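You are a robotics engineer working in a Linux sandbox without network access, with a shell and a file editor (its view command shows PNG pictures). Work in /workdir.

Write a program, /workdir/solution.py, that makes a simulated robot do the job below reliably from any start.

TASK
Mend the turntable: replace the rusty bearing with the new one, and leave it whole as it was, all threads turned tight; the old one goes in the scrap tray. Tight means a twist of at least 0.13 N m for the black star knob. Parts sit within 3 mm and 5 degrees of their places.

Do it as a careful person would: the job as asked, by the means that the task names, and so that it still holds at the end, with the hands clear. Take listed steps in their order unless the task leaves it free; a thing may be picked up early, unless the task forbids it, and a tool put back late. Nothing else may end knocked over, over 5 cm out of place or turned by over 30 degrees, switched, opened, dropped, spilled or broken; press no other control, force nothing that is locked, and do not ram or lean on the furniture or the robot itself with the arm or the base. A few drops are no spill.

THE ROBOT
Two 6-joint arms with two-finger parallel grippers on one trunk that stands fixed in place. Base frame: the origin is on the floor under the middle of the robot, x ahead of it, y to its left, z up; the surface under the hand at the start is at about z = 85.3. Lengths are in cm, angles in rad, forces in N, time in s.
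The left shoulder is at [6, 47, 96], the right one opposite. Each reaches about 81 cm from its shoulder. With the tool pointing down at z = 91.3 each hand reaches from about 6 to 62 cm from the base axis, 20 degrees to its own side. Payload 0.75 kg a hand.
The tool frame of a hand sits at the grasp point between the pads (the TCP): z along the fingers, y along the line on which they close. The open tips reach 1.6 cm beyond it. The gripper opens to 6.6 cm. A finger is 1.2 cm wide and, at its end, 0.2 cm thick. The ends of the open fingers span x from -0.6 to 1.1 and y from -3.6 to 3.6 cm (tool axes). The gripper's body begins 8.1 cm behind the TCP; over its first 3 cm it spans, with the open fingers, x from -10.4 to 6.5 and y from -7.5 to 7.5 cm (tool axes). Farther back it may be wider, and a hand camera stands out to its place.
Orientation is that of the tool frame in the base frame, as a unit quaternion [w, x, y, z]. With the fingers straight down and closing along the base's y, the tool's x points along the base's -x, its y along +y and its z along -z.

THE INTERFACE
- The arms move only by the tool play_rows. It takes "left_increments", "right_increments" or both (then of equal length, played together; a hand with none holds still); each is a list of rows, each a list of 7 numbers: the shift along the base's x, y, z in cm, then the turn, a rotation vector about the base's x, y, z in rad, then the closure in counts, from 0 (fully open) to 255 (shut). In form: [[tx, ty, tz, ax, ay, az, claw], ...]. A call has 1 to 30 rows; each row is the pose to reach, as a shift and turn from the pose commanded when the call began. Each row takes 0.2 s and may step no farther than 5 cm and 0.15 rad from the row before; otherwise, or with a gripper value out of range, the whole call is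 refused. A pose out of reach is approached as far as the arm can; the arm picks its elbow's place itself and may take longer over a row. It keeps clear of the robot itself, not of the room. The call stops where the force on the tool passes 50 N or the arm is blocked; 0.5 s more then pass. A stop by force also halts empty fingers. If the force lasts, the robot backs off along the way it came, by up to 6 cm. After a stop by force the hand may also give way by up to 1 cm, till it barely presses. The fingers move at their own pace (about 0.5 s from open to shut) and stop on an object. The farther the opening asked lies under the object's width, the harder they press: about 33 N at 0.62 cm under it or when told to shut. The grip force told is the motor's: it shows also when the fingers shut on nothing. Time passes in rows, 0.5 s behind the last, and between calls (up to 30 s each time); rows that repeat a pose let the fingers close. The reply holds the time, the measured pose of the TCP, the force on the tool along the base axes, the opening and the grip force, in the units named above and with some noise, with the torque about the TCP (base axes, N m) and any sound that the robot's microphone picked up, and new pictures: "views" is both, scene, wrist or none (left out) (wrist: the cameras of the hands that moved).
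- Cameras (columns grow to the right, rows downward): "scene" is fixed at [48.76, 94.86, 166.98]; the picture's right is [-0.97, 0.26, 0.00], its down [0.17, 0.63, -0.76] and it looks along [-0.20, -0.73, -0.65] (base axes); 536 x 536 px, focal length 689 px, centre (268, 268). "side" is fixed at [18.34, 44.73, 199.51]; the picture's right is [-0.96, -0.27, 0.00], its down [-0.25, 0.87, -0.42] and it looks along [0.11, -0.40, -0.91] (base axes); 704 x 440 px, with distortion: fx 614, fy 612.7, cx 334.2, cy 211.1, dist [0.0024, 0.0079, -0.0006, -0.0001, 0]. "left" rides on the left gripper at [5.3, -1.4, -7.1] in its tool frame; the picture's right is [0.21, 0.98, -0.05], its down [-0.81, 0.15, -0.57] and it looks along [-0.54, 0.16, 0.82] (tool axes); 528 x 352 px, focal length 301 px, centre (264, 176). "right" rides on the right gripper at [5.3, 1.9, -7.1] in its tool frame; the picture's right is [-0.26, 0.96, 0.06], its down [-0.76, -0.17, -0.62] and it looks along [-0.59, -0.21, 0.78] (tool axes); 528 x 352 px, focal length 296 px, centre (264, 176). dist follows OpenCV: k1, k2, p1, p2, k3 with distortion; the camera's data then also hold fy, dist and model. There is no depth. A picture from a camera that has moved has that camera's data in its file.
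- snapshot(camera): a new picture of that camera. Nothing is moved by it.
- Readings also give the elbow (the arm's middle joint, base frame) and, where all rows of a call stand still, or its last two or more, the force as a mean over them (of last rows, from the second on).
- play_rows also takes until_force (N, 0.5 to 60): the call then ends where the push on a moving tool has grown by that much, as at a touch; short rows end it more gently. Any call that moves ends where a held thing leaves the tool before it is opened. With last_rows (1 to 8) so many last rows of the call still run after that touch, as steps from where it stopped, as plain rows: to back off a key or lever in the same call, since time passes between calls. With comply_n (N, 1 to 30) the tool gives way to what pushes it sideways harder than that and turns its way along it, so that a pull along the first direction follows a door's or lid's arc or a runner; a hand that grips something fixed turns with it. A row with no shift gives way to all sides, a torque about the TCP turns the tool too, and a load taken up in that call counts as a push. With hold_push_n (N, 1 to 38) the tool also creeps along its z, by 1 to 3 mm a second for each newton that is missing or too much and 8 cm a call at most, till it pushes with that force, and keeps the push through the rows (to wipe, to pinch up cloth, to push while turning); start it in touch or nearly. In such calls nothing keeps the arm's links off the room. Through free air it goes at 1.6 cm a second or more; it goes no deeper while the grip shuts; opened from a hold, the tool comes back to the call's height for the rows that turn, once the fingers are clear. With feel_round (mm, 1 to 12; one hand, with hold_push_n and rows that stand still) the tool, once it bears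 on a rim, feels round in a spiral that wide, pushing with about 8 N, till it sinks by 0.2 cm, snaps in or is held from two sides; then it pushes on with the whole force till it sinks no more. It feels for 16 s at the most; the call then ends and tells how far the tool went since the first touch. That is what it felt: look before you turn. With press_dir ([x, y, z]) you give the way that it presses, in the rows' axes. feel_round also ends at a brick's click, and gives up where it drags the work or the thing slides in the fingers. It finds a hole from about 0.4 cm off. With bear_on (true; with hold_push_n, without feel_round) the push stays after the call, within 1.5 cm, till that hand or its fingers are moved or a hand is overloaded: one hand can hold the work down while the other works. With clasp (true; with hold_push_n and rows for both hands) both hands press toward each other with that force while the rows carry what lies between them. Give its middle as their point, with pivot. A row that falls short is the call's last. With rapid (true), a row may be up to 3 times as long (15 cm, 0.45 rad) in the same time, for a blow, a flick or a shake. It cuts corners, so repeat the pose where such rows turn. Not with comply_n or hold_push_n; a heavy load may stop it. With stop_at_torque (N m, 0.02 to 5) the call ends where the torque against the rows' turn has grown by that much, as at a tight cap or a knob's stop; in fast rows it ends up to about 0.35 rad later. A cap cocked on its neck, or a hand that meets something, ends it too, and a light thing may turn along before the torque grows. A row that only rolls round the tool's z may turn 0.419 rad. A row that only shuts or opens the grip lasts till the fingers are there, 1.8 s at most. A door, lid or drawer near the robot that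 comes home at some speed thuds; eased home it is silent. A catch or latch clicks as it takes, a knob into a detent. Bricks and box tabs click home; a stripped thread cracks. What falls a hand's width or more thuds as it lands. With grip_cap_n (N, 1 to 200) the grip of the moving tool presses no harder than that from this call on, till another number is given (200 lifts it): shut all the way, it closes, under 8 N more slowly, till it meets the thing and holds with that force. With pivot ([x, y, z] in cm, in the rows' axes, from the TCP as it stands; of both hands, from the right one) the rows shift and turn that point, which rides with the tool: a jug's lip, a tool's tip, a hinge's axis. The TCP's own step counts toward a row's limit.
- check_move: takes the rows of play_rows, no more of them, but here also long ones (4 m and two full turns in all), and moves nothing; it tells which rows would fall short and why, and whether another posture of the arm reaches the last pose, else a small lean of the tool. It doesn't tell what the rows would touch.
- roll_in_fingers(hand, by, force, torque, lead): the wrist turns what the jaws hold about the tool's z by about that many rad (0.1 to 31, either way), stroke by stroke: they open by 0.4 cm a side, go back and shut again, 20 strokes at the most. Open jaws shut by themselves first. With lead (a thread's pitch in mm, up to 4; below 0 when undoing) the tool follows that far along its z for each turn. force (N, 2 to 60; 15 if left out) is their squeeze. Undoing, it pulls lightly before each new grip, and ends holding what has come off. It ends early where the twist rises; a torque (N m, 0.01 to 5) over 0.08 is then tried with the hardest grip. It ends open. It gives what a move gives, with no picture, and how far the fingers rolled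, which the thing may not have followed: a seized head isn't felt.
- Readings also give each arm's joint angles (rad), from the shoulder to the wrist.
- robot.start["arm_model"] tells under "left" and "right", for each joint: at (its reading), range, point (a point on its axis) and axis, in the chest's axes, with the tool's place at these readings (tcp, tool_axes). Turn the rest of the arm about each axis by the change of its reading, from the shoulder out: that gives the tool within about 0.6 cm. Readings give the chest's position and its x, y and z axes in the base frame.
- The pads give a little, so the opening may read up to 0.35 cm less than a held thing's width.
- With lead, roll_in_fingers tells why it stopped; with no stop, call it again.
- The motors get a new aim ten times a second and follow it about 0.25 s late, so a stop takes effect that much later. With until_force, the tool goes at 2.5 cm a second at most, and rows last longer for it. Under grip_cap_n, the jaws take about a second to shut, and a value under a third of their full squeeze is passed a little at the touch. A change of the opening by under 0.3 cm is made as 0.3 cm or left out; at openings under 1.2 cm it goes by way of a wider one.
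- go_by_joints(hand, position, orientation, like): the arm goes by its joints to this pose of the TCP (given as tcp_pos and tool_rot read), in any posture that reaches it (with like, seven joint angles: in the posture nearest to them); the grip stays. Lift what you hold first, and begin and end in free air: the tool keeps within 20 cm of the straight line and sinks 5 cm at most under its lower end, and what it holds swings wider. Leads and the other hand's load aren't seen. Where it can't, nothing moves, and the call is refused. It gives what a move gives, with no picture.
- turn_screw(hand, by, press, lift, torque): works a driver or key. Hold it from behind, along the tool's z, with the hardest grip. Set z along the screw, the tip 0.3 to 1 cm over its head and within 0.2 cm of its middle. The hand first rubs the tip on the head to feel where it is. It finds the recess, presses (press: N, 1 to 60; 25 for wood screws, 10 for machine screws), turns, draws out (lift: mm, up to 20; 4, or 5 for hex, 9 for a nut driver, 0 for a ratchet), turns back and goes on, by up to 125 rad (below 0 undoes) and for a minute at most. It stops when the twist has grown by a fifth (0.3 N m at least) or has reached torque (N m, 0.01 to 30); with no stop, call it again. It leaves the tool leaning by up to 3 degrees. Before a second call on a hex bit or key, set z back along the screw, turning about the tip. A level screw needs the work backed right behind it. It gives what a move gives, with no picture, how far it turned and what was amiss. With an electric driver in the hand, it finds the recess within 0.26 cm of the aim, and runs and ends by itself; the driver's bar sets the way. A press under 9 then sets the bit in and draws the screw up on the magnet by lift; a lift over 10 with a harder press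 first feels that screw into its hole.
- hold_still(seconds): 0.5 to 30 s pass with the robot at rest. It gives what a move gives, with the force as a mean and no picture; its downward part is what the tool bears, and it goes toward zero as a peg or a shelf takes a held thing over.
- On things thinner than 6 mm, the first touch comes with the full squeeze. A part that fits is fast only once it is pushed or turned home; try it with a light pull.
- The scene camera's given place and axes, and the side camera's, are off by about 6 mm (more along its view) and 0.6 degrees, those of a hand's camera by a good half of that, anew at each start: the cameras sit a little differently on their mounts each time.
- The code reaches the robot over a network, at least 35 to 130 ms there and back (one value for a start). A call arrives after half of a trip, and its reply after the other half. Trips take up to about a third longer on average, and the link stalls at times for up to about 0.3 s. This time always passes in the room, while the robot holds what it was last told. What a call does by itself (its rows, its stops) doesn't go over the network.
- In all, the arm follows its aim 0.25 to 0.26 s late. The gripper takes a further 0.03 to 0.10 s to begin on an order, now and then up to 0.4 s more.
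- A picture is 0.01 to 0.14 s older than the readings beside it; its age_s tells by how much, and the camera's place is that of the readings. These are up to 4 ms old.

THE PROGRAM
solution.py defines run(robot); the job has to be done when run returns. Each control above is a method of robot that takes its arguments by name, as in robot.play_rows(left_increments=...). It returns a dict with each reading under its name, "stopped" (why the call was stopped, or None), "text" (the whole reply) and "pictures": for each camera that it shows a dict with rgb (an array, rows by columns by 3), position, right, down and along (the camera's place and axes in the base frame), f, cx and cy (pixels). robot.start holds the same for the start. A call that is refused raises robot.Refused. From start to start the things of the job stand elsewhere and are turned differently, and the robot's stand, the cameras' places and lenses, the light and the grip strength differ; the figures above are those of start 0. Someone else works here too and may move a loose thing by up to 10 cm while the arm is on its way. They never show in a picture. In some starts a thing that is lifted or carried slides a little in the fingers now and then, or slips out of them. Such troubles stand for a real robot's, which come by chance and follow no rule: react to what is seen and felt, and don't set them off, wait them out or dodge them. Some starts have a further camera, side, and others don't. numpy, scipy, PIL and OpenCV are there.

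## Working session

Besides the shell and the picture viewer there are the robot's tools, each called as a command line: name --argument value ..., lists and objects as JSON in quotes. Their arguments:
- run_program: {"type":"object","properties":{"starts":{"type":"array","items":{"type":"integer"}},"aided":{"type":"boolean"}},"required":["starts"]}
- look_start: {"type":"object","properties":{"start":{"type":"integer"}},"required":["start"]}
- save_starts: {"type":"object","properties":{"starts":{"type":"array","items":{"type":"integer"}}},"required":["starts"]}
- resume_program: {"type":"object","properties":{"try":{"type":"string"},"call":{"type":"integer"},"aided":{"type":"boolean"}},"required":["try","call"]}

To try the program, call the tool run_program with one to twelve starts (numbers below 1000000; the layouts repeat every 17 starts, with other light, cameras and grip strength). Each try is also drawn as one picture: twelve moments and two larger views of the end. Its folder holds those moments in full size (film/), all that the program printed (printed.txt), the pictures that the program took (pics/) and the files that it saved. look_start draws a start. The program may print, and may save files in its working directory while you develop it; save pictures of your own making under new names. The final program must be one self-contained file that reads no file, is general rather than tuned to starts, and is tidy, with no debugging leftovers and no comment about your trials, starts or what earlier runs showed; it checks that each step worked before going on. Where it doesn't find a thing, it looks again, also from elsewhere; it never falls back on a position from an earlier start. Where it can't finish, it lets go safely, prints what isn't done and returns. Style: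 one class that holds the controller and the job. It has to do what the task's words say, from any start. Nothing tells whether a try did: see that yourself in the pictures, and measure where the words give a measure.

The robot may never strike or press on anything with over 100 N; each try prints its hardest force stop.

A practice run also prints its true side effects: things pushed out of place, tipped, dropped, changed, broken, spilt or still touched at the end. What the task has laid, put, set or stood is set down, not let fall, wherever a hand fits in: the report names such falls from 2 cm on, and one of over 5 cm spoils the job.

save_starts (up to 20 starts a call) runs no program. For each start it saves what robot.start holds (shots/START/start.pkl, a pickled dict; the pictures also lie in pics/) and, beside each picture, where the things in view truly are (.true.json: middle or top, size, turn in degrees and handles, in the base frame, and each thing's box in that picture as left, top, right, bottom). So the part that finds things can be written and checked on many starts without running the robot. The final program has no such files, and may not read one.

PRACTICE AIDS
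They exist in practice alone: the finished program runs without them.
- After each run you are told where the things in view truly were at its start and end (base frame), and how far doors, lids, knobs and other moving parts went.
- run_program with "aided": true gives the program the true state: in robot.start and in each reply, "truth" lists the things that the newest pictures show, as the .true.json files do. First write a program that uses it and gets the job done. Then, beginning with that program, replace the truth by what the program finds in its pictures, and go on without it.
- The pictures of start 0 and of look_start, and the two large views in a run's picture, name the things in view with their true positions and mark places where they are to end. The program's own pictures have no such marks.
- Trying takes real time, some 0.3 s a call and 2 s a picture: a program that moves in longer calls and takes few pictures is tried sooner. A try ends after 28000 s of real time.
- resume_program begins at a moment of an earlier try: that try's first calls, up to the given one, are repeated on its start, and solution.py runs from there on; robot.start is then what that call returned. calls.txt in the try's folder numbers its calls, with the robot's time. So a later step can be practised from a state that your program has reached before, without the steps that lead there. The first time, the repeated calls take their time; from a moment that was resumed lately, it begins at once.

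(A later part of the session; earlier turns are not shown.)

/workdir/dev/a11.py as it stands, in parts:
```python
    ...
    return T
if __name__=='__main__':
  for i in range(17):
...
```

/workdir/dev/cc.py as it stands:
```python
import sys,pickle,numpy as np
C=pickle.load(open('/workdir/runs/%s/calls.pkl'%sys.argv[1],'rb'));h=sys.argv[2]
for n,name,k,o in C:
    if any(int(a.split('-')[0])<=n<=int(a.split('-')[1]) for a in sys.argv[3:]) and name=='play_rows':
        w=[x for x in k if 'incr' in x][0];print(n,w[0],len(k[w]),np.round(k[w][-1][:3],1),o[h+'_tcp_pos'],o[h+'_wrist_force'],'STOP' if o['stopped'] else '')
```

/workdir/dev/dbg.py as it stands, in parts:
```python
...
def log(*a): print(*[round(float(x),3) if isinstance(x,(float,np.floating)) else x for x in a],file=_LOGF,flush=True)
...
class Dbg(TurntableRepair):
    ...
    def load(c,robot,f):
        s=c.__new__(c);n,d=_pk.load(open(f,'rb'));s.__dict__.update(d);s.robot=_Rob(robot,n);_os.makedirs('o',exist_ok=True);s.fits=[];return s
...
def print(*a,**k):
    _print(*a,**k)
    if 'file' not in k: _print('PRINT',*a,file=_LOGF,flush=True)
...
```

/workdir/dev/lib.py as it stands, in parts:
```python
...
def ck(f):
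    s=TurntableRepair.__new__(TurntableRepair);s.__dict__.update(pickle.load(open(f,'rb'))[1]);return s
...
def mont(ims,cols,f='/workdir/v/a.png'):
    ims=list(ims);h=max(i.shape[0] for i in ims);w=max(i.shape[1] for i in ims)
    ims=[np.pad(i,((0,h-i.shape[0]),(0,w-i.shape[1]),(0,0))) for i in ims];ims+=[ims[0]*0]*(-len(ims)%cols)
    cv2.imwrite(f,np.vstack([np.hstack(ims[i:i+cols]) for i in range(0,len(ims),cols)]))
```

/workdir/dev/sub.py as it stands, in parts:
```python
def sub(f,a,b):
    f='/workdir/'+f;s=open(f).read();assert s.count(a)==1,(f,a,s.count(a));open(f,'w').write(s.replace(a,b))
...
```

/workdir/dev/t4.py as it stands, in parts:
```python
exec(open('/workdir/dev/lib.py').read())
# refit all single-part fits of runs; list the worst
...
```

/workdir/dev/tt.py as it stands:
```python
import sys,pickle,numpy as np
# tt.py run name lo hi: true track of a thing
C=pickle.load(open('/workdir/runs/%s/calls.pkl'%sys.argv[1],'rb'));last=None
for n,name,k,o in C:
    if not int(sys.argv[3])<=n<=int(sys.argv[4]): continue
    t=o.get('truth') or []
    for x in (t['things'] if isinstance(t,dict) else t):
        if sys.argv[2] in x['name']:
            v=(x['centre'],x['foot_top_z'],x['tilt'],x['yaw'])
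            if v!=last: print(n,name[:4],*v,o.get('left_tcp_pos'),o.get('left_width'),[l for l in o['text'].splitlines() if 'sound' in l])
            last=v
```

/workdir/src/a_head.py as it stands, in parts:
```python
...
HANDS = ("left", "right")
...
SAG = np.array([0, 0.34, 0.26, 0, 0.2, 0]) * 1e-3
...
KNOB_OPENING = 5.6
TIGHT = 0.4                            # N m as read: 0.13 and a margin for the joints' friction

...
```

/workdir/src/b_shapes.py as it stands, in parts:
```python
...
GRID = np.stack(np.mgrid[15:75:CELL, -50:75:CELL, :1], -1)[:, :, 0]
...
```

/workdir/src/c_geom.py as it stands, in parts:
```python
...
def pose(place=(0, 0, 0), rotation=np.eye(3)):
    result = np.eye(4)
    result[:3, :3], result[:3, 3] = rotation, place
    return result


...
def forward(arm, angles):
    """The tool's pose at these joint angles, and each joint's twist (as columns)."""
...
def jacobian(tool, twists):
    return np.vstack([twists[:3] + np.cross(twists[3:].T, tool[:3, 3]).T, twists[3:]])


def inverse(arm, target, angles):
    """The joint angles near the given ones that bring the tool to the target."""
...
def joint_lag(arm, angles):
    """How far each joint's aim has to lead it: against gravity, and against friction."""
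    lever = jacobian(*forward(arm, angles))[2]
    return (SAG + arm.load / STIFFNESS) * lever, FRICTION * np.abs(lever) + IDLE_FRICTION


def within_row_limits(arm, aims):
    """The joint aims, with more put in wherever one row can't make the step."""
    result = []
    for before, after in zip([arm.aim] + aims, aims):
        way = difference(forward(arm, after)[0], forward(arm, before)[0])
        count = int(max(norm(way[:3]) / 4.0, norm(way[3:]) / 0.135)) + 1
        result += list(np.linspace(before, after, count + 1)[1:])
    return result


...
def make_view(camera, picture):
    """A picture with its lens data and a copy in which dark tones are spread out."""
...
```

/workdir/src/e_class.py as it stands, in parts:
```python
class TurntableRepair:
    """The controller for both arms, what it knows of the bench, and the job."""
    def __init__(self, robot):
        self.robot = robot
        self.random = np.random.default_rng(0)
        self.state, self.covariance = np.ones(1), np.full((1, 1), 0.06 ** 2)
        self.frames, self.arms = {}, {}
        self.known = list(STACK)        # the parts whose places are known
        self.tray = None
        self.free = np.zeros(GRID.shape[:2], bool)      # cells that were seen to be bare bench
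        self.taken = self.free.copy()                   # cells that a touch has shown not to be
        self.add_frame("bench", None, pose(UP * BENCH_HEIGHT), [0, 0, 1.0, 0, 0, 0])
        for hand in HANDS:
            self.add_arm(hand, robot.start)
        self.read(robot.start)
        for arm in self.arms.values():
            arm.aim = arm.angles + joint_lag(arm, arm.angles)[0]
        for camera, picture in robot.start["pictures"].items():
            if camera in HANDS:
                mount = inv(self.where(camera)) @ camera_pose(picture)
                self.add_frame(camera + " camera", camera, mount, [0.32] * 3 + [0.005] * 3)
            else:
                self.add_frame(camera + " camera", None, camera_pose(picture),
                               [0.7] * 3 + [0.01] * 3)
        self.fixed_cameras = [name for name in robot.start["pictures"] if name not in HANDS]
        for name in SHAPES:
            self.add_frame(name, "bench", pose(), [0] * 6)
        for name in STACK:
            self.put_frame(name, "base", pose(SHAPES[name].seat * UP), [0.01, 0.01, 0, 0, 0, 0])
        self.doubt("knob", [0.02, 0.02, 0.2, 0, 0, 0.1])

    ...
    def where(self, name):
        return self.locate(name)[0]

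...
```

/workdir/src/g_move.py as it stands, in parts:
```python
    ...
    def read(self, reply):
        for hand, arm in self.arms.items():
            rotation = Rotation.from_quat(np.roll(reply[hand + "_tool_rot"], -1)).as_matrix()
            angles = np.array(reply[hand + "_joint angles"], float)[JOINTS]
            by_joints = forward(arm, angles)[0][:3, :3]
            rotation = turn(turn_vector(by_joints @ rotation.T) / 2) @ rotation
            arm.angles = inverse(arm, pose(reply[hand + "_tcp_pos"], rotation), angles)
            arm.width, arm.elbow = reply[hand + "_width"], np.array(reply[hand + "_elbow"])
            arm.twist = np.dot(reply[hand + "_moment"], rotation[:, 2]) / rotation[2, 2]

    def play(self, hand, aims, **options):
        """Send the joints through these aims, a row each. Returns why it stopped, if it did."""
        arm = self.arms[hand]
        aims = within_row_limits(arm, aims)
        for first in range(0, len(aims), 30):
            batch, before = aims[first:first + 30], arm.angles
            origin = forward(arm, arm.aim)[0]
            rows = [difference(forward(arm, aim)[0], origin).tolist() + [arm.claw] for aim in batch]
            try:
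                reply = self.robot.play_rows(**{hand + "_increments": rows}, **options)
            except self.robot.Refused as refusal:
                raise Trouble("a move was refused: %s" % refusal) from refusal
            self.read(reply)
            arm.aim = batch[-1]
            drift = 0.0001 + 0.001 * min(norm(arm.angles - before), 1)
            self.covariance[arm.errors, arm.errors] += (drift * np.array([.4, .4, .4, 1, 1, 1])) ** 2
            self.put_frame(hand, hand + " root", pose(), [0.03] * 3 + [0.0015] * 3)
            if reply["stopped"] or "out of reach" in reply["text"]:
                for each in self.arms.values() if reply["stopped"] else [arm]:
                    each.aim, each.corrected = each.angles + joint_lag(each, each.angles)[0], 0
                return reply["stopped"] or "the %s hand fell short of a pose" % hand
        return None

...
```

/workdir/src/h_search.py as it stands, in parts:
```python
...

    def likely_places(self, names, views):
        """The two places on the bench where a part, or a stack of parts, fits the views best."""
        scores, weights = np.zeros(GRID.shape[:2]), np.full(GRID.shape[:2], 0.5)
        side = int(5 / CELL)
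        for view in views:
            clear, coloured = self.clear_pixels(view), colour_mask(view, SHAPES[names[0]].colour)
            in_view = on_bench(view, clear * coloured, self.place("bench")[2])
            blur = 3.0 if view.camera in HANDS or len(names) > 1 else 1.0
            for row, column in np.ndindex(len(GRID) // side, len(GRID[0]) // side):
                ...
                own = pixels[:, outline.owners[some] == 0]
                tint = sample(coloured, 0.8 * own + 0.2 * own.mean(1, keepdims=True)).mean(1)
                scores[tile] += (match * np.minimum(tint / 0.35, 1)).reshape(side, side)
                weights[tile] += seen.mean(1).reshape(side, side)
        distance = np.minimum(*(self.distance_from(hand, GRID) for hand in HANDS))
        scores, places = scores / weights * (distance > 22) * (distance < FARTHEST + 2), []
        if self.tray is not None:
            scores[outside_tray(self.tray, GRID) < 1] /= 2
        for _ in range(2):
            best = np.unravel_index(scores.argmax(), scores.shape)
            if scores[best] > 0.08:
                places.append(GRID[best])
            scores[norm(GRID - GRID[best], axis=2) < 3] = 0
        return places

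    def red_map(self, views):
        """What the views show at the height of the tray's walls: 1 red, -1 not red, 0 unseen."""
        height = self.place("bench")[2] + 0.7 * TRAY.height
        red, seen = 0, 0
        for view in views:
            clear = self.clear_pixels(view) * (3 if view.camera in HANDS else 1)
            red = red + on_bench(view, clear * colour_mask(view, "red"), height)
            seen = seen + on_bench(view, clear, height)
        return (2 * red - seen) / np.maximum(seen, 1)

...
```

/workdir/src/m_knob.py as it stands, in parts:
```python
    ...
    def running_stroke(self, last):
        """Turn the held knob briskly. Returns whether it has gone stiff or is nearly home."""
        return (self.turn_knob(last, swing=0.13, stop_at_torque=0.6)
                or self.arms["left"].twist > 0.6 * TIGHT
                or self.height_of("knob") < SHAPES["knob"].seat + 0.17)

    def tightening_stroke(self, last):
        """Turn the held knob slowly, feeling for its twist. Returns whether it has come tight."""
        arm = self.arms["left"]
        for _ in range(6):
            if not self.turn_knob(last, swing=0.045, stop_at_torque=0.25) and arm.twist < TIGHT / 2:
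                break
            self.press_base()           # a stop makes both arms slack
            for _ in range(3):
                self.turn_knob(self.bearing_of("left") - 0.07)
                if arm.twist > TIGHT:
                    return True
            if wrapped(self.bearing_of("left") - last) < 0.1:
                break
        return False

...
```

```bash
cd /workdir && cat dev/sub.py && python3 - <<'E'
import sys;sys.path.insert(0,'dev')
from sub import *
sub('src/g_move.py','''            arm.twist = np.dot(reply[hand + "_moment"], rotation[:, 2]) / rotation[2, 2]
''','''            arm.twist = reply[hand + "_moment"][2]
''')
sub('src/g_move.py','''                    each.aim, each.corrected = each.angles + joint_lag(each, each.angles)[0], 0
''','''                    each.aim, each.corrected = idle_aim(each), 0
''')
sub('src/e_class.py','''            arm.aim = arm.angles + joint_lag(arm, arm.angles)[0]
''','''            arm.aim = idle_aim(arm)
''')
sub('src/c_geom.py','''def within_row_limits(''','''def idle_aim(arm):
    """The joints' aim when the robot just keeps an arm where it is, as after a stop."""
    return arm.angles + SAG * jacobian(*forward(arm, arm.angles))[2]


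def within_row_limits(''')
sub('src/a_head.py','TIGHT = 0.4                            #','TIGHT = 0.45                           #')
sub('src/m_knob.py','arm.twist < TIGHT / 2:','arm.twist < 0.7 * TIGHT:')
sub('src/m_knob.py','twist > 0.6 * TIGHT','twist > 0.7 * TIGHT')
E
grep -n 'PRINT\|!!\| tray\|there\|spot\|== CK' runs/023_start30/dbg.txt | cut -c1-170 | sed -n 1,70p
```

```text
def sub(f,a,b):
    f='/workdir/'+f;s=open(f).read();assert s.count(a)==1,(f,a,s.count(a));open(f,'w').write(s.replace(a,b))
def redef(f,name,new):
    import re
    f='/workdir/'+f;s=open(f).read();m=re.search(r'^( *)def %s\(.*?(?=^\1(def |# ----|@|class )|^ {0,3}\S|\Z)'%name,s,re.S|re.M)
    old=m.group(0);tail=old[len(old.rstrip('\n')):]
    open(f,'w').write(s.replace(old,new.strip('\n')+tail if new else ''))
3:== CK 0 calibrate base t 0.0
18:== CK 15 survey new bearing t 19.9
29: tray 0.979 (array([ 49.25, -14.  ]), 72) (array([ 48.8, -14. ,  85.4]), -110.0)
30: tray 0.88 (array([ 49.25, -14.  ]), 72) (array([ 48.8, -14. ,  85.4]), -110.0)
31:== CK 39 take_off knob t 48.0
86: spot knob [51.75 31.75 85.5 ]
90:== CK 155 take_off collar t 287.2
98: spot collar [48.   39.75 85.51]
102:== CK 171 take_off cone t 310.9
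112: spot cone [59.   37.5  85.51]
116:== CK 190 take_off disc t 339.7
127: spot disc [55.75 49.25 85.5 ]
131:== CK 212 take_off copper ring t 374.8
144: spot copper ring [61.25 28.75 85.5 ]
148:== CK 234 scrap rusty bearing t 410.8
170: spot rusty bearing [40.5  -7.25 85.49]
174: tray 0.909 (array([ 49.  , -14.25]), 72) (array([ 48.8, -14. ,  85.4]), -110.0)
175: tray 0.881 (array([ 49.25, -14.  ]), 72) (array([ 48.8, -14. ,  85.4]), -110.0)
178:  !! 293 play_rows stopped in row 8 (right hand): the held thing left the tool; the commanded pose is now the measured one ['stopped in row 8 (right hand): the held t
179:PRINT Trying again, as the rusty bearing has slipped out of the fingers.
181: tray 0.917 (array([ 50.  , -14.25]), 68) (array([ 49.5, -14.3,  85.4]), -113.0)
183: tray 0.849 (array([ 50.  , -14.25]), 68) (array([ 49.5, -14.3,  85.4]), -113.0)
188: there True -0.011 0.84
192: tray 0.708 (array([ 51.5, -15. ]), 60) (array([ 51. , -14.3,  85.4]), -116.0)
193: tray 0.743 (array([ 51.5 , -14.25]), 64) (array([ 51. , -14.3,  85.4]), -116.0)
195:== CK 330 put_on new bearing t 565.9
234:== CK 381 put_on copper ring t 653.6
258:== CK 412 put_on disc t 692.9
261:  !! 421 play_rows stopped in row 3 (left hand): the held thing left the tool; the commanded pose is now the measured one ['stopped in row 3 (left hand): the held thi
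262:PRINT Trying again, as the disc has slipped out of the fingers.
288:== CK 452 put_on cone t 745.6
310:== CK 478 put_on collar t 780.5
315:PRINT Trying again, as the collar is not where it was.
340:== CK 515 screw_on knob t 822.6
394:  !! 643 play_rows stopped in row 24 (left hand): the torque grew by the amount asked; the commanded pose is now the measured one ['stopped in row 24 (left hand): the
403:PRINT The turntable is mended and the rusty bearing is in the scrap tray.
```

```bash
cd /workdir && sed -n '18,30p;170,194p;310,318p' runs/023_start30/dbg.txt | cut -c1-150; python3 dev/tt.py 023_start30 'scrap tray' 270 330 | head -20; python3 dev/cc.py 023_start30 left 14-26
```

```text
== CK 15 survey new bearing t 19.9
 fit 22 @18 scene new be 0 [ 55.75 -37.25  85.48] d [0. 0. 0.] tilt 0.0 T [41.8 32.4 85.4] 0 age 0
 fit 23 @18 side new be 0 [ 55.75 -37.25  85.48] d [0. 0. 0.] tilt 0.0 T [41.8 32.4 85.4] 0 age 0
 fit 24 @20 right new be 0 [ 55.75 -37.25  85.48] d [0. 0. 0.] tilt 0.0 T [41.8 32.4 85.4] 0 age 0
 fit 25 @20 scene new be None [54.   14.25 85.48] d [0. 0. 0.] tilt 0.0 T [41.8 32.4 85.4] 0 age 0
 fit 26 @20 side new be 1.0 [52.33 13.55 85.46] d [-1.67 -0.7  -0.02] tilt 0.0 T [41.8 32.4 85.4] 0 age 0
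OFF21 left [0.32 0.06 5.17] [ 0.6   0.45  1.04  0.06  1.47 -0.01]
 fit 27 @22 left new be None [52.33 13.55 85.46] d [0. 0. 0.] tilt 0.0 T [41.8 32.4 85.4] 0 age 0
 fit 28 @26 scene new be 0 [44.   33.   85.46] d [0. 0. 0.] tilt 0.0 T [41.8 32.4 85.4] 0 age 0
 fit 29 @26 side new be 0.851 [42.37 32.44 85.44] d [-1.63 -0.56 -0.02] tilt 0.0 T [41.8 32.4 85.4] 0 age 0
 fit 30 @28 left new be 0.739 [42.23 32.39 85.48] d [-0.13 -0.05  0.04] tilt 0.0 T [41.8 32.4 85.4] 0 age 0
 tray 0.979 (array([ 49.25, -14.  ]), 72) (array([ 48.8, -14. ,  85.4]), -110.0)
 tray 0.88 (array([ 49.25, -14.  ]), 72) (array([ 48.8, -14. ,  85.4]), -110.0)
 spot rusty bearing [40.5  -7.25 85.49]
 fit 77 @271 left rusty  0.846 [40.34 -7.27 89.51] d [-0.03  0.   -0.  ] tilt 1.0 T [40.1 -7.3 89.4] 1 age 0
T273 rusty  z -0.01 L 1.7 1 [0.25 0.02 0.68] [-15.  -2.] 85.4 0 [47.8 14.1 85.4] -93.0
T274 rusty  z -0.01 L 1.7 1 [ 0.03 -0.01  0.  ] [-18.  -3.] 85.4 0 [47.8 14.1 85.4] -93.0
 tray 0.909 (array([ 49.  , -14.25]), 72) (array([ 48.8, -14. ,  85.4]), -110.0)
 tray 0.881 (array([ 49.25, -14.  ]), 72) (array([ 48.8, -14. ,  85.4]), -110.0)
 fit 79 @284 right rusty  0.826 [40.68 -7.49 85.49] d [ 0.02 -0.04  0.  ] tilt 0.0 T [40.4 -7.5 85.4] 0 age 0
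 fit 80 @286 right rusty  0.867 [40.68 -7.47 85.48] d [ 0.    0.03 -0.  ] tilt 0.0 T [40.4 -7.5 85.4] 0 age 0
  !! 293 play_rows stopped in row 8 (right hand): the held thing left the tool; the commanded pose is now the measured one ['stopped in row 8 (right h
PRINT Trying again, as the rusty bearing has slipped out of the fingers.
 fit 81 @296 right rusty  0.828 [43.55 -8.84 85.48] d [-1.6   2.08  0.  ] tilt 0.0 T [43.2 -8.8 85.4] 0 age 0
 tray 0.917 (array([ 50.  , -14.25]), 68) (array([ 49.5, -14.3,  85.4]), -113.0)
OFF301 right [-0.19 -0.13 -0.78] [0.62 0.35 1.28 0.04 1.43 0.03]
 tray 0.849 (array([ 50.  , -14.25]), 68) (array([ 49.5, -14.3,  85.4]), -113.0)
 fit 83 @304 right rusty  0.829 [43.49 -8.83 85.49] d [-0.05  0.01  0.  ] tilt 0.0 T [43.2 -8.8 85.4] 0 age 0
 fit 84 @306 right rusty  0.893 [43.53 -8.84 85.48] d [ 0.03 -0.   -0.  ] tilt 0.0 T [43.2 -8.8 85.4] 0 age 0
OFF307 right [0.82 0.08 2.13] [0.78 0.55 1.35 0.04 1.01 0.04]
OFF314 right [-0.36 -0.12 -0.89] [0.78 0.57 1.36 0.04 1.03 0.04]
 there True -0.011 0.84
 fit 85 @319 right rusty  0.787 [ 50.2  -14.56  92.78] d [-0.02 -0.11 -0.01] tilt 0.2 T [ 49.8 -14.5  92.6] 1 age 0
T321 rusty  z 0.36 L 1.7 1 [ 0.08 -0.24  0.73] [-8.  6.] 85.7 1 [47.8 14.1 85.4] -93.0
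T322 rusty  z 0.37 L 1.7 1 [ 0.02 -0.    0.01] [-8. 10.] 85.7 1 [47.8 14.1 85.4] -93.0
 tray 0.708 (array([ 51.5, -15. ]), 60) (array([ 51. , -14.3,  85.4]), -116.0)
 tray 0.743 (array([ 51.5 , -14.25]), 64) (array([ 51. , -14.3,  85.4]), -116.0)
 fit 87 @330 right rusty  0.799 [ 50.18 -14.41  85.83] d [-0.03 -0.02 -0.  ] tilt 0.0 T [ 49.8 -14.4  85.7] 0 age 0
== CK 478 put_on collar t 780.5
 fit 152 @480 left collar 1.0 [48.31 39.61 85.49] d [-0.02 -0.04 -0.01] tilt 0.0 T [47.8 39.6 85.4] 0 age 0
 fit 153 @482 left collar 0.0 [48.31 39.61 85.49] d [0. 0. 0.] tilt 0.0 T [53.2 40.7 85.4] 0 age 0
 fit 154 @482 left collar 0 [48.31 39.61 85.49] d [0. 0. 0.] tilt 0.0 T [53.2 40.7 85.4] 0 age 0
 fit 155 @482 left collar 0 [48.31 39.61 85.49] d [0. 0. 0.] tilt 0.0 T [53.2 40.7 85.4] 0 age 0
PRINT Trying again, as the collar is not where it was.
 fit 156 @484 left collar 0 [48.31 39.61 85.49] d [0. 0. 0.] tilt 0.0 T [53.2 40.7 85.4] 0 age 0
 fit 157 @487 scene collar 0.927 [53.81 40.72 85.49] d [0.06 0.22 0.  ] tilt 0.0 T [53.2 40.7 85.4] 0 age 0
 fit 158 @487 side collar 0.976 [53.68 40.68 85.5 ] d [-0.13 -0.05  0.  ] tilt 0.0 T [53.2 40.7 85.4] 0 age 0
270 play [48.8, -14.0, 86.7] [85.4, 88.0] 0 -110.0 [40.18, -6.26, 91.3] 5.47 []
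293 play [49.5, -14.3, 86.7] [85.4, 88.0] 0 -113.0 [38.0, 37.01, 108.96] 6.57 []
307 play [50.0, -13.8, 86.7] [85.4, 88.0] 0 -114.0 [37.91, 36.86, 108.85] 6.57 []
308 play [50.5, -14.0, 86.7] [85.4, 88.0] 0 -115.0 [37.91, 36.86, 108.85] 6.57 []
309 play [50.6, -14.2, 86.7] [85.4, 88.0] 0 -115.0 [37.91, 36.86, 108.85] 6.57 []
310 play [50.8, -14.2, 86.7] [85.4, 88.0] 0 -115.0 [37.91, 36.86, 108.85] 6.57 []
311 play [51.0, -14.3, 86.7] [85.4, 88.0] 0 -116.0 [37.91, 36.86, 108.85] 6.57 []
14 l 9 [ 4.3 -3.7  8.5] [42.41, 18.54, 107.09] [-6.4, 6.5, -5.3] 
19 r 19 [ 13.3 -36.4  -2.9] [42.42, 18.54, 107.09] [-7.6, 5.0, -4.5] 
21 l 8 [ 5.6 -1.7 -8.1] [48.27, 16.67, 103.21] [-2.4, 2.8, 44.4] 
23 l 14 [-19.7  11.2  12.9] [28.72, 27.81, 111.63] [5.9, -4.3, 2.9] 
```

```bash
cd /workdir && sed -n '18,31p' runs/023_start26/dbg.txt | cut -c1-150; grep -B9 -A8 'not where' runs/023_start26/dbg.txt | cut -c1-150;  sed -n '18,31p' runs/023_start29/dbg.txt | cut -c1-150; grep -B3 -A12 'there False' runs/023_start33/dbg.txt | cut -c1-150
```

```text
== CK 15 survey new bearing t 20.0
 fit 22 @18 scene new be None [ 71.5  -37.    84.84] d [0. 0. 0.] tilt 0.0 T [42.8 19.2 84.7] 0 age 0
 fit 23 @18 side new be 0 [ 71.5  -37.    84.84] d [0. 0. 0.] tilt 0.0 T [42.8 19.2 84.7] 0 age 0
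 fit 24 @20 right new be 0 [ 71.5  -37.    84.84] d [0. 0. 0.] tilt 0.0 T [42.8 19.2 84.7] 0 age 0
 fit 25 @20 scene new be None [ 55.5  -48.5   84.84] d [0. 0. 0.] tilt 0.0 T [42.8 19.2 84.7] 0 age 0
 fit 26 @20 side new be 0 [ 55.5  -48.5   84.84] d [0. 0. 0.] tilt 0.0 T [42.8 19.2 84.7] 0 age 0
 fit 27 @22 right new be 0 [ 55.5  -48.5   84.84] d [0. 0. 0.] tilt 0.0 T [42.8 19.2 84.7] 0 age 0
 fit 28 @26 scene new be 0.887 [43.41 19.36 84.84] d [ 0.16 -0.14  0.  ] tilt 0.0 T [42.8 19.2 84.7] 0 age 0
 fit 29 @26 side new be 0.946 [43.4  19.5  84.86] d [-0.01  0.13  0.02] tilt 0.0 T [42.8 19.2 84.7] 0 age 0
 fit 30 @28 left new be 0.829 [43.26 19.46 84.91] d [-0.14 -0.04  0.05] tilt 0.0 T [42.8 19.2 84.7] 0 age 0
 tray 0.966 (array([ 37.25, -19.5 ]), 88) (array([ 36.9, -19.8,  84.7]), -91.0)
 tray 0.911 (array([ 37.75, -19.5 ]), 92) (array([ 36.9, -19.8,  84.7]), -91.0)
== CK 39 take_off knob t 49.2
OFF41 left [-0.14 -0.09  0.68] [ 0.73  0.36  1.2   0.27  1.15 -0.41]
 spot rusty bearing [32.25 -6.75 84.9 ]
 fit 84 @271 left rusty  0.809 [32.05 -6.77 88.76] d [-0.01  0.01  0.  ] tilt 0.1 T [31.6 -6.9 88.5] 0 age 0
T273 rusty  z 0.09 L 1.6 1 [ 0.34 -0.09  0.79] [-15.  -0.] 84.7 1 [43.8  5.8 84.7] -88.0
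T274 rusty  z 0.09 L 1.6 1 [-0.   -0.01  0.  ] [-15.   1.] 84.7 1 [43.8  5.8 84.7] -88.0
 tray 0.969 (array([ 37.5, -19.5]), 88) (array([ 36.9, -19.8,  84.7]), -91.0)
 tray 0.9 (array([ 37.75, -19.5 ]), 92) (array([ 36.9, -19.8,  84.7]), -91.0)
 fit 86 @284 right rusty  0 [32.32 -7.1  84.9 ] d [0. 0. 0.] tilt 0.0 T [37.  -5.8 84.7] 0 age 0
 fit 87 @284 right rusty  0 [32.32 -7.1  84.9 ] d [0. 0. 0.] tilt 0.0 T [37.  -5.8 84.7] 0 age 0
 fit 88 @284 right rusty  0 [32.32 -7.1  84.9 ] d [0. 0. 0.] tilt 0.0 T [37.  -5.8 84.7] 0 age 0
PRINT Trying again, as the rusty bearing is not where it was.
OFF286 left [-0.04  0.09  0.8 ] [ 1.09  0.65  0.85  0.09  1.55 -0.02]
 fit 89 @287 left rusty  0.839 [37.07 -5.73 84.9 ] d [4.75 1.38 0.  ] tilt 0.0 T [37.  -5.8 84.7] 0 age 0
 tray 0.969 (array([ 37.25, -19.5 ]), 88) (array([ 36.9, -19.8,  84.7]), -91.0)
 tray 0.912 (array([ 37.5 , -19.75]), 92) (array([ 36.9, -19.8,  84.7]), -91.0)
 fit 91 @295 right rusty  0.801 [37.28 -5.7  84.88] d [ 0.21  0.03 -0.01] tilt 0.0 T [37.  -5.8 84.7] 0 age 0
 fit 92 @297 right rusty  0.821 [37.29 -5.66 84.88] d [ 0.01  0.03 -0.  ] tilt 0.0 T [37.  -5.8 84.7] 0 age 0
 there True -0.001 0.86
 fit 93 @307 right rusty  0.709 [ 37.72 -19.83  92.5 ] d [-0.05  0.08  0.  ] tilt 0.4 T [ 37.3 -19.9  92.3] 0 age 0
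== CK 15 survey new bearing t 20.9
 fit 22 @18 scene new be 0 [ 56.75 -29.25  85.41] d [0. 0. 0.] tilt 0.0 T [35.5 30.5 85.4] 0 age 0
 fit 23 @18 side new be 0 [ 56.75 -29.25  85.41] d [0. 0. 0.] tilt 0.0 T [35.5 30.5 85.4] 0 age 0
 fit 24 @20 right new be 0 [ 56.75 -29.25  85.41] d [0. 0. 0.] tilt 0.0 T [35.5 30.5 85.4] 0 age 0
 fit 25 @20 scene new be None [ 69.25 -26.    85.41] d [0. 0. 0.] tilt 0.0 T [35.5 30.5 85.4] 0 age 0
 fit 26 @20 side new be 0 [ 69.25 -26.    85.41] d [0. 0. 0.] tilt 0.0 T [35.5 30.5 85.4] 0 age 0
 fit 27 @22 right new be 0 [ 69.25 -26.    85.41] d [0. 0. 0.] tilt 0.0 T [35.5 30.5 85.4] 0 age 0
 fit 28 @26 scene new be 0 [ 57.25 -28.25  85.41] d [0. 0. 0.] tilt 0.0 T [35.5 30.5 85.4] 0 age 0
 fit 29 @26 side new be 0.612 [ 57.4  -28.04  85.41] d [0.15 0.21 0.  ] tilt 0.0 T [35.5 30.5 85.4] 0 age 0
 fit 30 @28 right new be 0 [ 57.4  -28.04  85.41] d [0. 0. 0.] tilt 0.0 T [35.5 30.5 85.4] 0 age 0
 fit 31 @28 scene new be 0.824 [35.41 30.64 85.41] d [0.16 0.14 0.  ] tilt 0.0 T [35.5 30.5 85.4] 0 age 0
 fit 32 @28 side new be 0.713 [35.37 30.6  85.4 ] d [-0.04 -0.04 -0.01] tilt 0.0 T [35.5 30.5 85.4] 0 age 0
 fit 33 @30 left new be 0.658 [35.26 30.57 85.46] d [-0.11 -0.03  0.05] tilt 0.0 T [35.5 30.5 85.4] 0 age 0
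 tray 0.968 (array([ 37.  , -13.75]), 88) (array([ 37.1, -13.9,  85.4]), -91.0)
 tray 0.928 (array([ 39.  , -17.75]), 108) (array([ 38.7, -18.1,  85.6]), -72.0)
 fit 78 @262 right rusty  0.833 [34.2  -4.61 85.73] d [0.02 0.   0.  ] tilt 0.0 T [34.  -4.8 85.6] 0 age 0
 fit 79 @264 right rusty  0.832 [34.21 -4.62 85.73] d [ 0. -0.  0.] tilt 0.0 T [34.  -4.8 85.6] 0 age 0
 there False -0.155 0.631
PRINT Trying again, as the scrap tray is not where it was.
 spot rusty bearing [35.75 -2.5  85.73]
 fit 80 @273 right rusty  0.709 [35.78 -2.53 90.13] d [-0.    0.02 -0.  ] tilt 0.3 T [35.6 -2.7 90. ] 0 age 0
T275 rusty  z 0.01 L 1.6 1 [ 0.25 -0.04  0.72] [-16.  -2.] 85.6 0 [39.  15.  85.6] -93.0
T276 rusty  z 0.01 L 1.6 1 [ 0. -0.  0.] [-16.  -2.] 85.6 0 [39.  15.  85.6] -93.0
 tray 0.666 (array([ 39.25, -17.75]), 104) (array([ 38.7, -18.1,  85.6]), -72.0)
 tray 0.93 (array([ 39., -18.]), 108) (array([ 38.7, -18.1,  85.6]), -72.0)
 fit 82 @286 right rusty  0.821 [35.91 -2.32 85.73] d [-0.01 -0.02  0.  ] tilt 0.0 T [35.8 -2.5 85.6] 0 age 0
 fit 83 @288 right rusty  0.879 [35.92 -2.33 85.74] d [ 0.01 -0.01  0.  ] tilt 0.0 T [35.8 -2.5 85.6] 0 age 0
 there True -0.143 0.645
 fit 84 @296 right rusty  0.778 [ 39.19 -18.11  92.98] d [ 0.03 -0.01  0.03] tilt 0.7 T [ 39.  -18.2  92.8] 0 age 0
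T298 rusty  z 0.40 L 1.6 1 [0.24 0.06 0.78] [-24.   2.] 85.9 1 [39.  15.  85.6] -93.0
```

```bash
cd /workdir && cat dev/lib.py; ls runs/023_start33/pics | sed -n '1,3p;150,175p' | tr '\n' ' '; python3 - <<'E'
import pickle
C=pickle.load(open('/workdir/runs/023_start33/calls.pkl','rb'))
print([(n,k.get('camera')) for n,name,k,o in C if 262<n<275 and name=='snapshot'])
E
```

```text
import sys,pickle,glob,os,copy,time
exec(''.join(open(f).read() for f in sorted(glob.glob('/workdir/src/*.py'))))
np.set_printoptions(precision=2,suppress=True,linewidth=220)
def ck(f):
    s=TurntableRepair.__new__(TurntableRepair);s.__dict__.update(pickle.load(open(f,'rb'))[1]);return s
def fits(d,which=3,sel=lambda f:True):
    out={}
    for f in pickle.load(open(d+'/fits.pkl','rb')):
        if not sel(f): continue
        s=TurntableRepair.__new__(TurntableRepair);s.__dict__.update(pickle.loads(f[which]));s.random=np.random.default_rng(0)
        v=Record(**f[5],grain={},clear=None);v.tones=cv2.GaussianBlur(16*np.sqrt(v.rgb.astype(np.float32)+8),(0,0),.7)
        out[f[0]]=(s,v,f[1],f[2])
    return out
def escore(s,v,names,sig=1.0):
    o=s.outline(v,names)
    if len(o.points)<5: return 0
    off,st=find_edges(v,o,4)
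    return (np.exp(-off**2/2/sig**2)*np.minimum(st/8,1)).max(1).mean()
def over(s,v,names,k=3,size=None,c=None):
    im=cv2.resize((255*(v.rgb/255.)**.7).astype(np.uint8)[...,::-1],None,fx=k,fy=k,interpolation=cv2.INTER_CUBIC)
    P=s.outline(v,names).pixels
    for u in P: cv2.circle(im,tuple(np.round(((u+.5)*k-.5)*8).astype(int).tolist()),9,(0,255,0),-1,cv2.LINE_AA,3)
    if size:
        c=(P.mean(0) if c is None else c)*k;im=cv2.getRectSubPix(im,(size,size),(float(c[0]),float(c[1])))
    return im
def mont(ims,cols,f='/workdir/v/a.png'):
    ims=list(ims);h=max(i.shape[0] for i in ims);w=max(i.shape[1] for i in ims)
    ims=[np.pad(i,((0,h-i.shape[0]),(0,w-i.shape[1]),(0,0))) for i in ims];ims+=[ims[0]*0]*(-len(ims)%cols)
    cv2.imwrite(f,np.vstack([np.hstack(ims[i:i+cols]) for i in range(0,len(ims),cols)]))
000_left.json 000_left.png 000_right.json 338_right.png 344_scene.json 344_scene.png 345_side.json 345_side.png 346_right.json 346_right.png 348_right.json 348_right.png 349_right.json 349_right.png 352_left.json 352_left.png 354_left.json 354_left.png 360_left.json 360_left.png 361_right.json 361_right.png 364_left.json 364_left.png 365_right.json 365_right.png 372_left.json 372_left.png 376_left.json [(264, 'right'), (269, 'scene'), (270, 'side'), (271, 'right'), (273, 'right')]
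```

```bash
cd /workdir && ls runs/023_start33/pics | grep -E '^(26|27|28|29)' | grep png | tr '\n' ' '; python3 - <<'E'
exec(open('dev/lib.py').read())
import json
d='runs/023_start33'
s=ck(d+'/ck_307.pkl')
ims=[]
for f in sorted(glob.glob(d+'/pics/*.png')):
    n=int(os.path.basename(f)[:3])
    if 269<=n<=271: ims.append(cv2.imread(f))
print(len(ims));mont(ims,3)
E
```

```text
262_left.png 267_left.png 271_left.png 276_left.png 280_left.png 290_left.png 298_scene.png 299_side.png 1
```

```bash
cd /workdir && ls runs/023_start33/pics | grep 'scene.png' | tr '\n' ' '; python3 - <<'E'
import pickle
C=pickle.load(open('/workdir/runs/023_start33/calls.pkl','rb'))
print([n for n,name,k,o in C if k.get('camera')=='scene'])
E
```

```text
000_scene.png 001_scene.png 019_scene.png 025_scene.png 035_scene.png 298_scene.png 311_scene.png 322_scene.png 335_scene.png 344_scene.png [1, 16, 21, 30, 256, 269, 280, 293, 302]
```

```bash
cd /workdir && python3 - <<'E'
exec(open('dev/lib.py').read())
d='runs/023_start33/pics/'
mont([cv2.imread(d+f) for f in('311_scene.png','312_side.png','313_right.png')],3)
E
```

```text
(no output)
```

View /workdir/v/a.png

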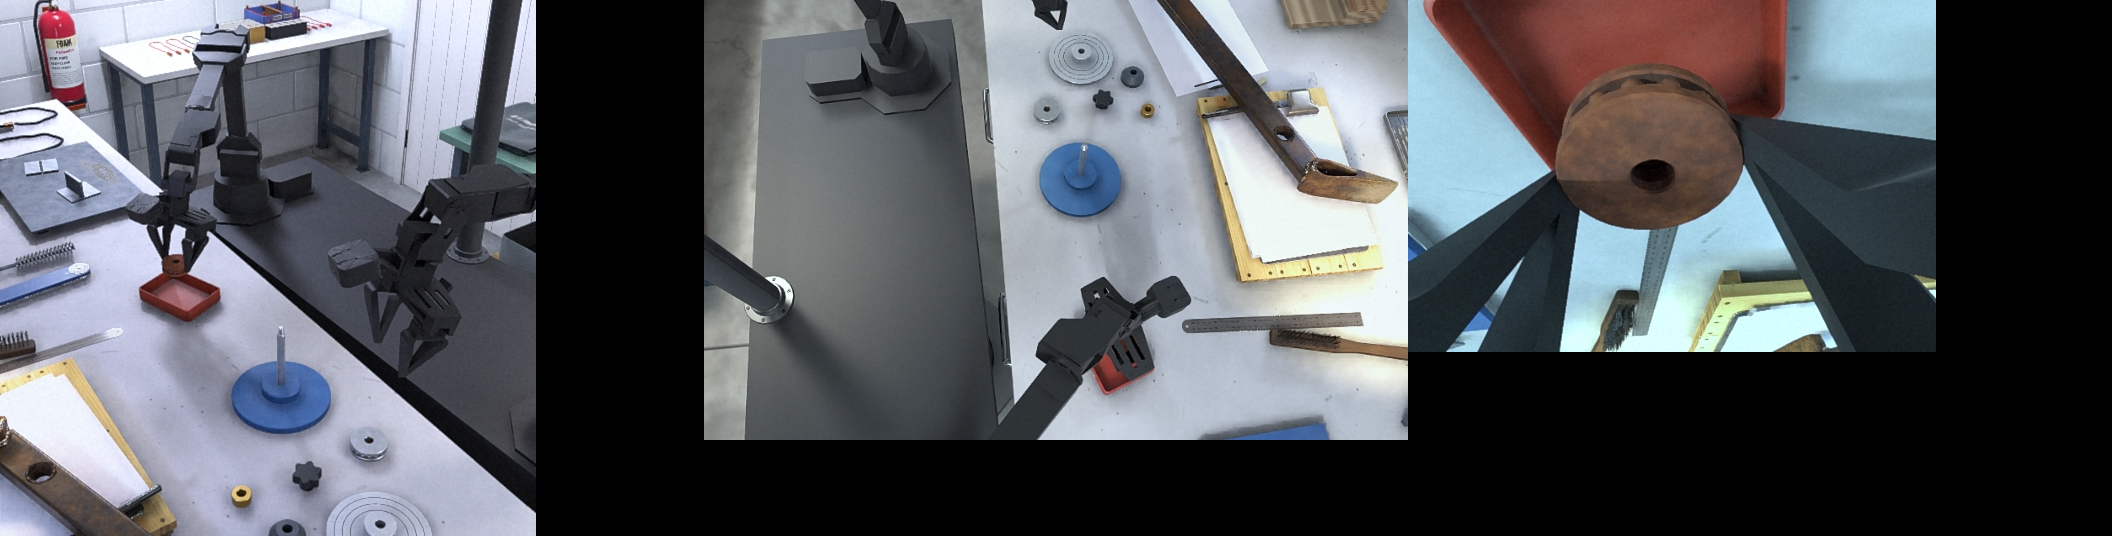

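```bash
cd /workdir && cat > dev/t5.py <<'E'
exec(open('/workdir/dev/lib.py').read())
import json
def pic(s,f):
    j=json.load(open(f[:-4]+'.json'));j['rgb']=cv2.imread(f)[...,::-1];cam=os.path.basename(f)[4:-4]
    v=make_view(cam,j)
    if cam in HANDS:
        arm=s.arms[cam];arm.angles=inverse(arm,v.pose@inv(s.frames[cam+' camera'].local),arm.angles)
    v.pose=s.where(cam+' camera');return v
if __name__=='__main__':
    im=cv2.imread('runs/023_start33/pics/311_scene.png')[...,::-1].astype(float)+8
    t=np.log(im[...,0]/im[...,1]);print(np.median(t),np.round(t[290:305:4,165:200:5],2))
    import inspect
    src=open('src/h_search.py').read();a=src.index('    def likely_places');b=src.index('    def red_map')
    import textwrap
    code=textwrap.dedent(src[a:b]).replace('places.append(GRID[best])','places.append(np.r_[GRID[best][:2],scores[best],weights[best]])').replace('range(2)','range(3)').replace('> 0.08','> 0.0')
    exec(code);TurntableRepair.likely_places=likely_places
    for d in sorted(glob.glob('runs/023*')):
        s=ck(d+'/ck_15.pkl');F=sorted(glob.glob(d+'/pics/*.png'));i=[k for k,f in enumerate(F) if 'scene' in f][2]
        V=[pic(s,f) for f in F[i:i+1+len(s.fixed_cameras)]]
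        T=[l for l in open(d+'/dbg.txt') if 'new be' in l and ' T ' in l][0].split(' T ')[1][:12]
        print(d[-7:],T,len(V),*s.likely_places(['new bearing'],V))
E
python3 dev/t5.py
```

```text
-0.020943173845243135 [[0.44 0.42 0.38 0.3  0.32 0.32 0.33]
 [0.42 0.39 0.43 0.3  0.34 0.35 0.35]
 [0.41 0.41 0.44 0.35 0.34 0.31 0.32]
 [0.79 0.43 0.44 0.43 0.37 0.33 0.34]]
start23 [33.8 36.9 8 3 [34.   37.    0.26  2.5 ] [46.5  13.25  0.24  1.56] [46.75 10.    0.24  1.19]
start24 [42.1 36.7 8 3 [42.5  36.5   0.36  2.48] [ 57.   -39.25   0.3    1.5 ] [ 67.5  -26.25   0.3    2.5 ]
start25 [41.3 26.  8 3 [41.25 26.25  0.44  2.5 ] [ 66.25 -50.     0.26   1.43] [ 61.75 -35.75   0.25   1.5 ]
start26 [42.8 19.2 8 3 [ 71.5  -37.     0.26   2.5 ] [ 55.5  -48.5    0.25   1.5 ] [25.25  0.    0.19  1.5 ]
start28 [37.4 28.5 8 3 [37.5  28.25  0.38  1.62] [ 72.  -38.5   0.3   3.5] [40.75 12.    0.22  0.95]
start29 [35.5 30.5 8 3 [ 56.75 -29.25   0.38   2.37] [ 69.25 -26.     0.27   3.1 ] [42.    8.    0.26  0.87]
start30 [41.8 32.4 8 3 [ 55.75 -37.25   0.29   2.5 ] [54.   14.25  0.22  0.91] [25.    2.25  0.21  1.39]
start31 [37.1 33.2 8 3 [37.   33.5   0.3   1.75] [ 23.25 -17.5    0.3    1.2 ] [39.25 10.5   0.25  0.99]
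start32 [42.4 25.5 8 3 [42.25 25.25  0.32  1.5 ] [40.25  5.75  0.27  1.05] [40.75  8.75  0.24  0.87]
start33 [34.9 31.1 8 3 [35.   31.5   0.32  2.2 ] [ 52.   -36.     0.25   1.77] [ 52.5  -43.75   0.24   1.5 ]
```

```bash
cd /workdir && python3 - <<'E'
import pickle,glob,numpy as np
for d in sorted(glob.glob('runs/01[7-9]*')+glob.glob('runs/02*')):
    try: C=pickle.load(open(d+'/calls.pkl','rb'))
    except Exception: continue
    C=[c for c in C if c[1]=='play_rows']
    for i,(n,name,k,o) in enumerate(C):
        if o['stopped'] and 'left the tool' in o['stopped']:
            h='left' if 'left_increments' in k else 'right'
            j=max(j for j in range(i) if C[j][3][h+'_width']>6)+1
            print(d[5:],n,h,'gripped at',C[j][3][h+'_tcp_pos'],'lost',o[h+'_tcp_pos'],'dt %.1f'%(o['clock']-C[j][3]['clock']))
E
```

```text
019_start24 325 left gripped at [45.66, 13.84, 90.02] lost [45.09, 12.3, 99.66] dt 141.0
022_start24 393 left gripped at [59.35, 43.49, 86.84] lost [59.58, 43.54, 89.17] dt 2.4
022_start30 388 left gripped at [54.48, 50.03, 88.17] lost [53.93, 45.86, 94.21] dt 3.1
023_start25 301 left gripped at [40.68, 25.6, 86.88] lost [41.68, 22.97, 99.06] dt 5.8
023_start30 293 right gripped at [40.44, -7.8, 87.43] lost [44.81, -11.23, 94.52] dt 3.7
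023_start30 421 left gripped at [55.29, 49.82, 88.3] lost [55.74, 49.87, 90.38] dt 2.0
```

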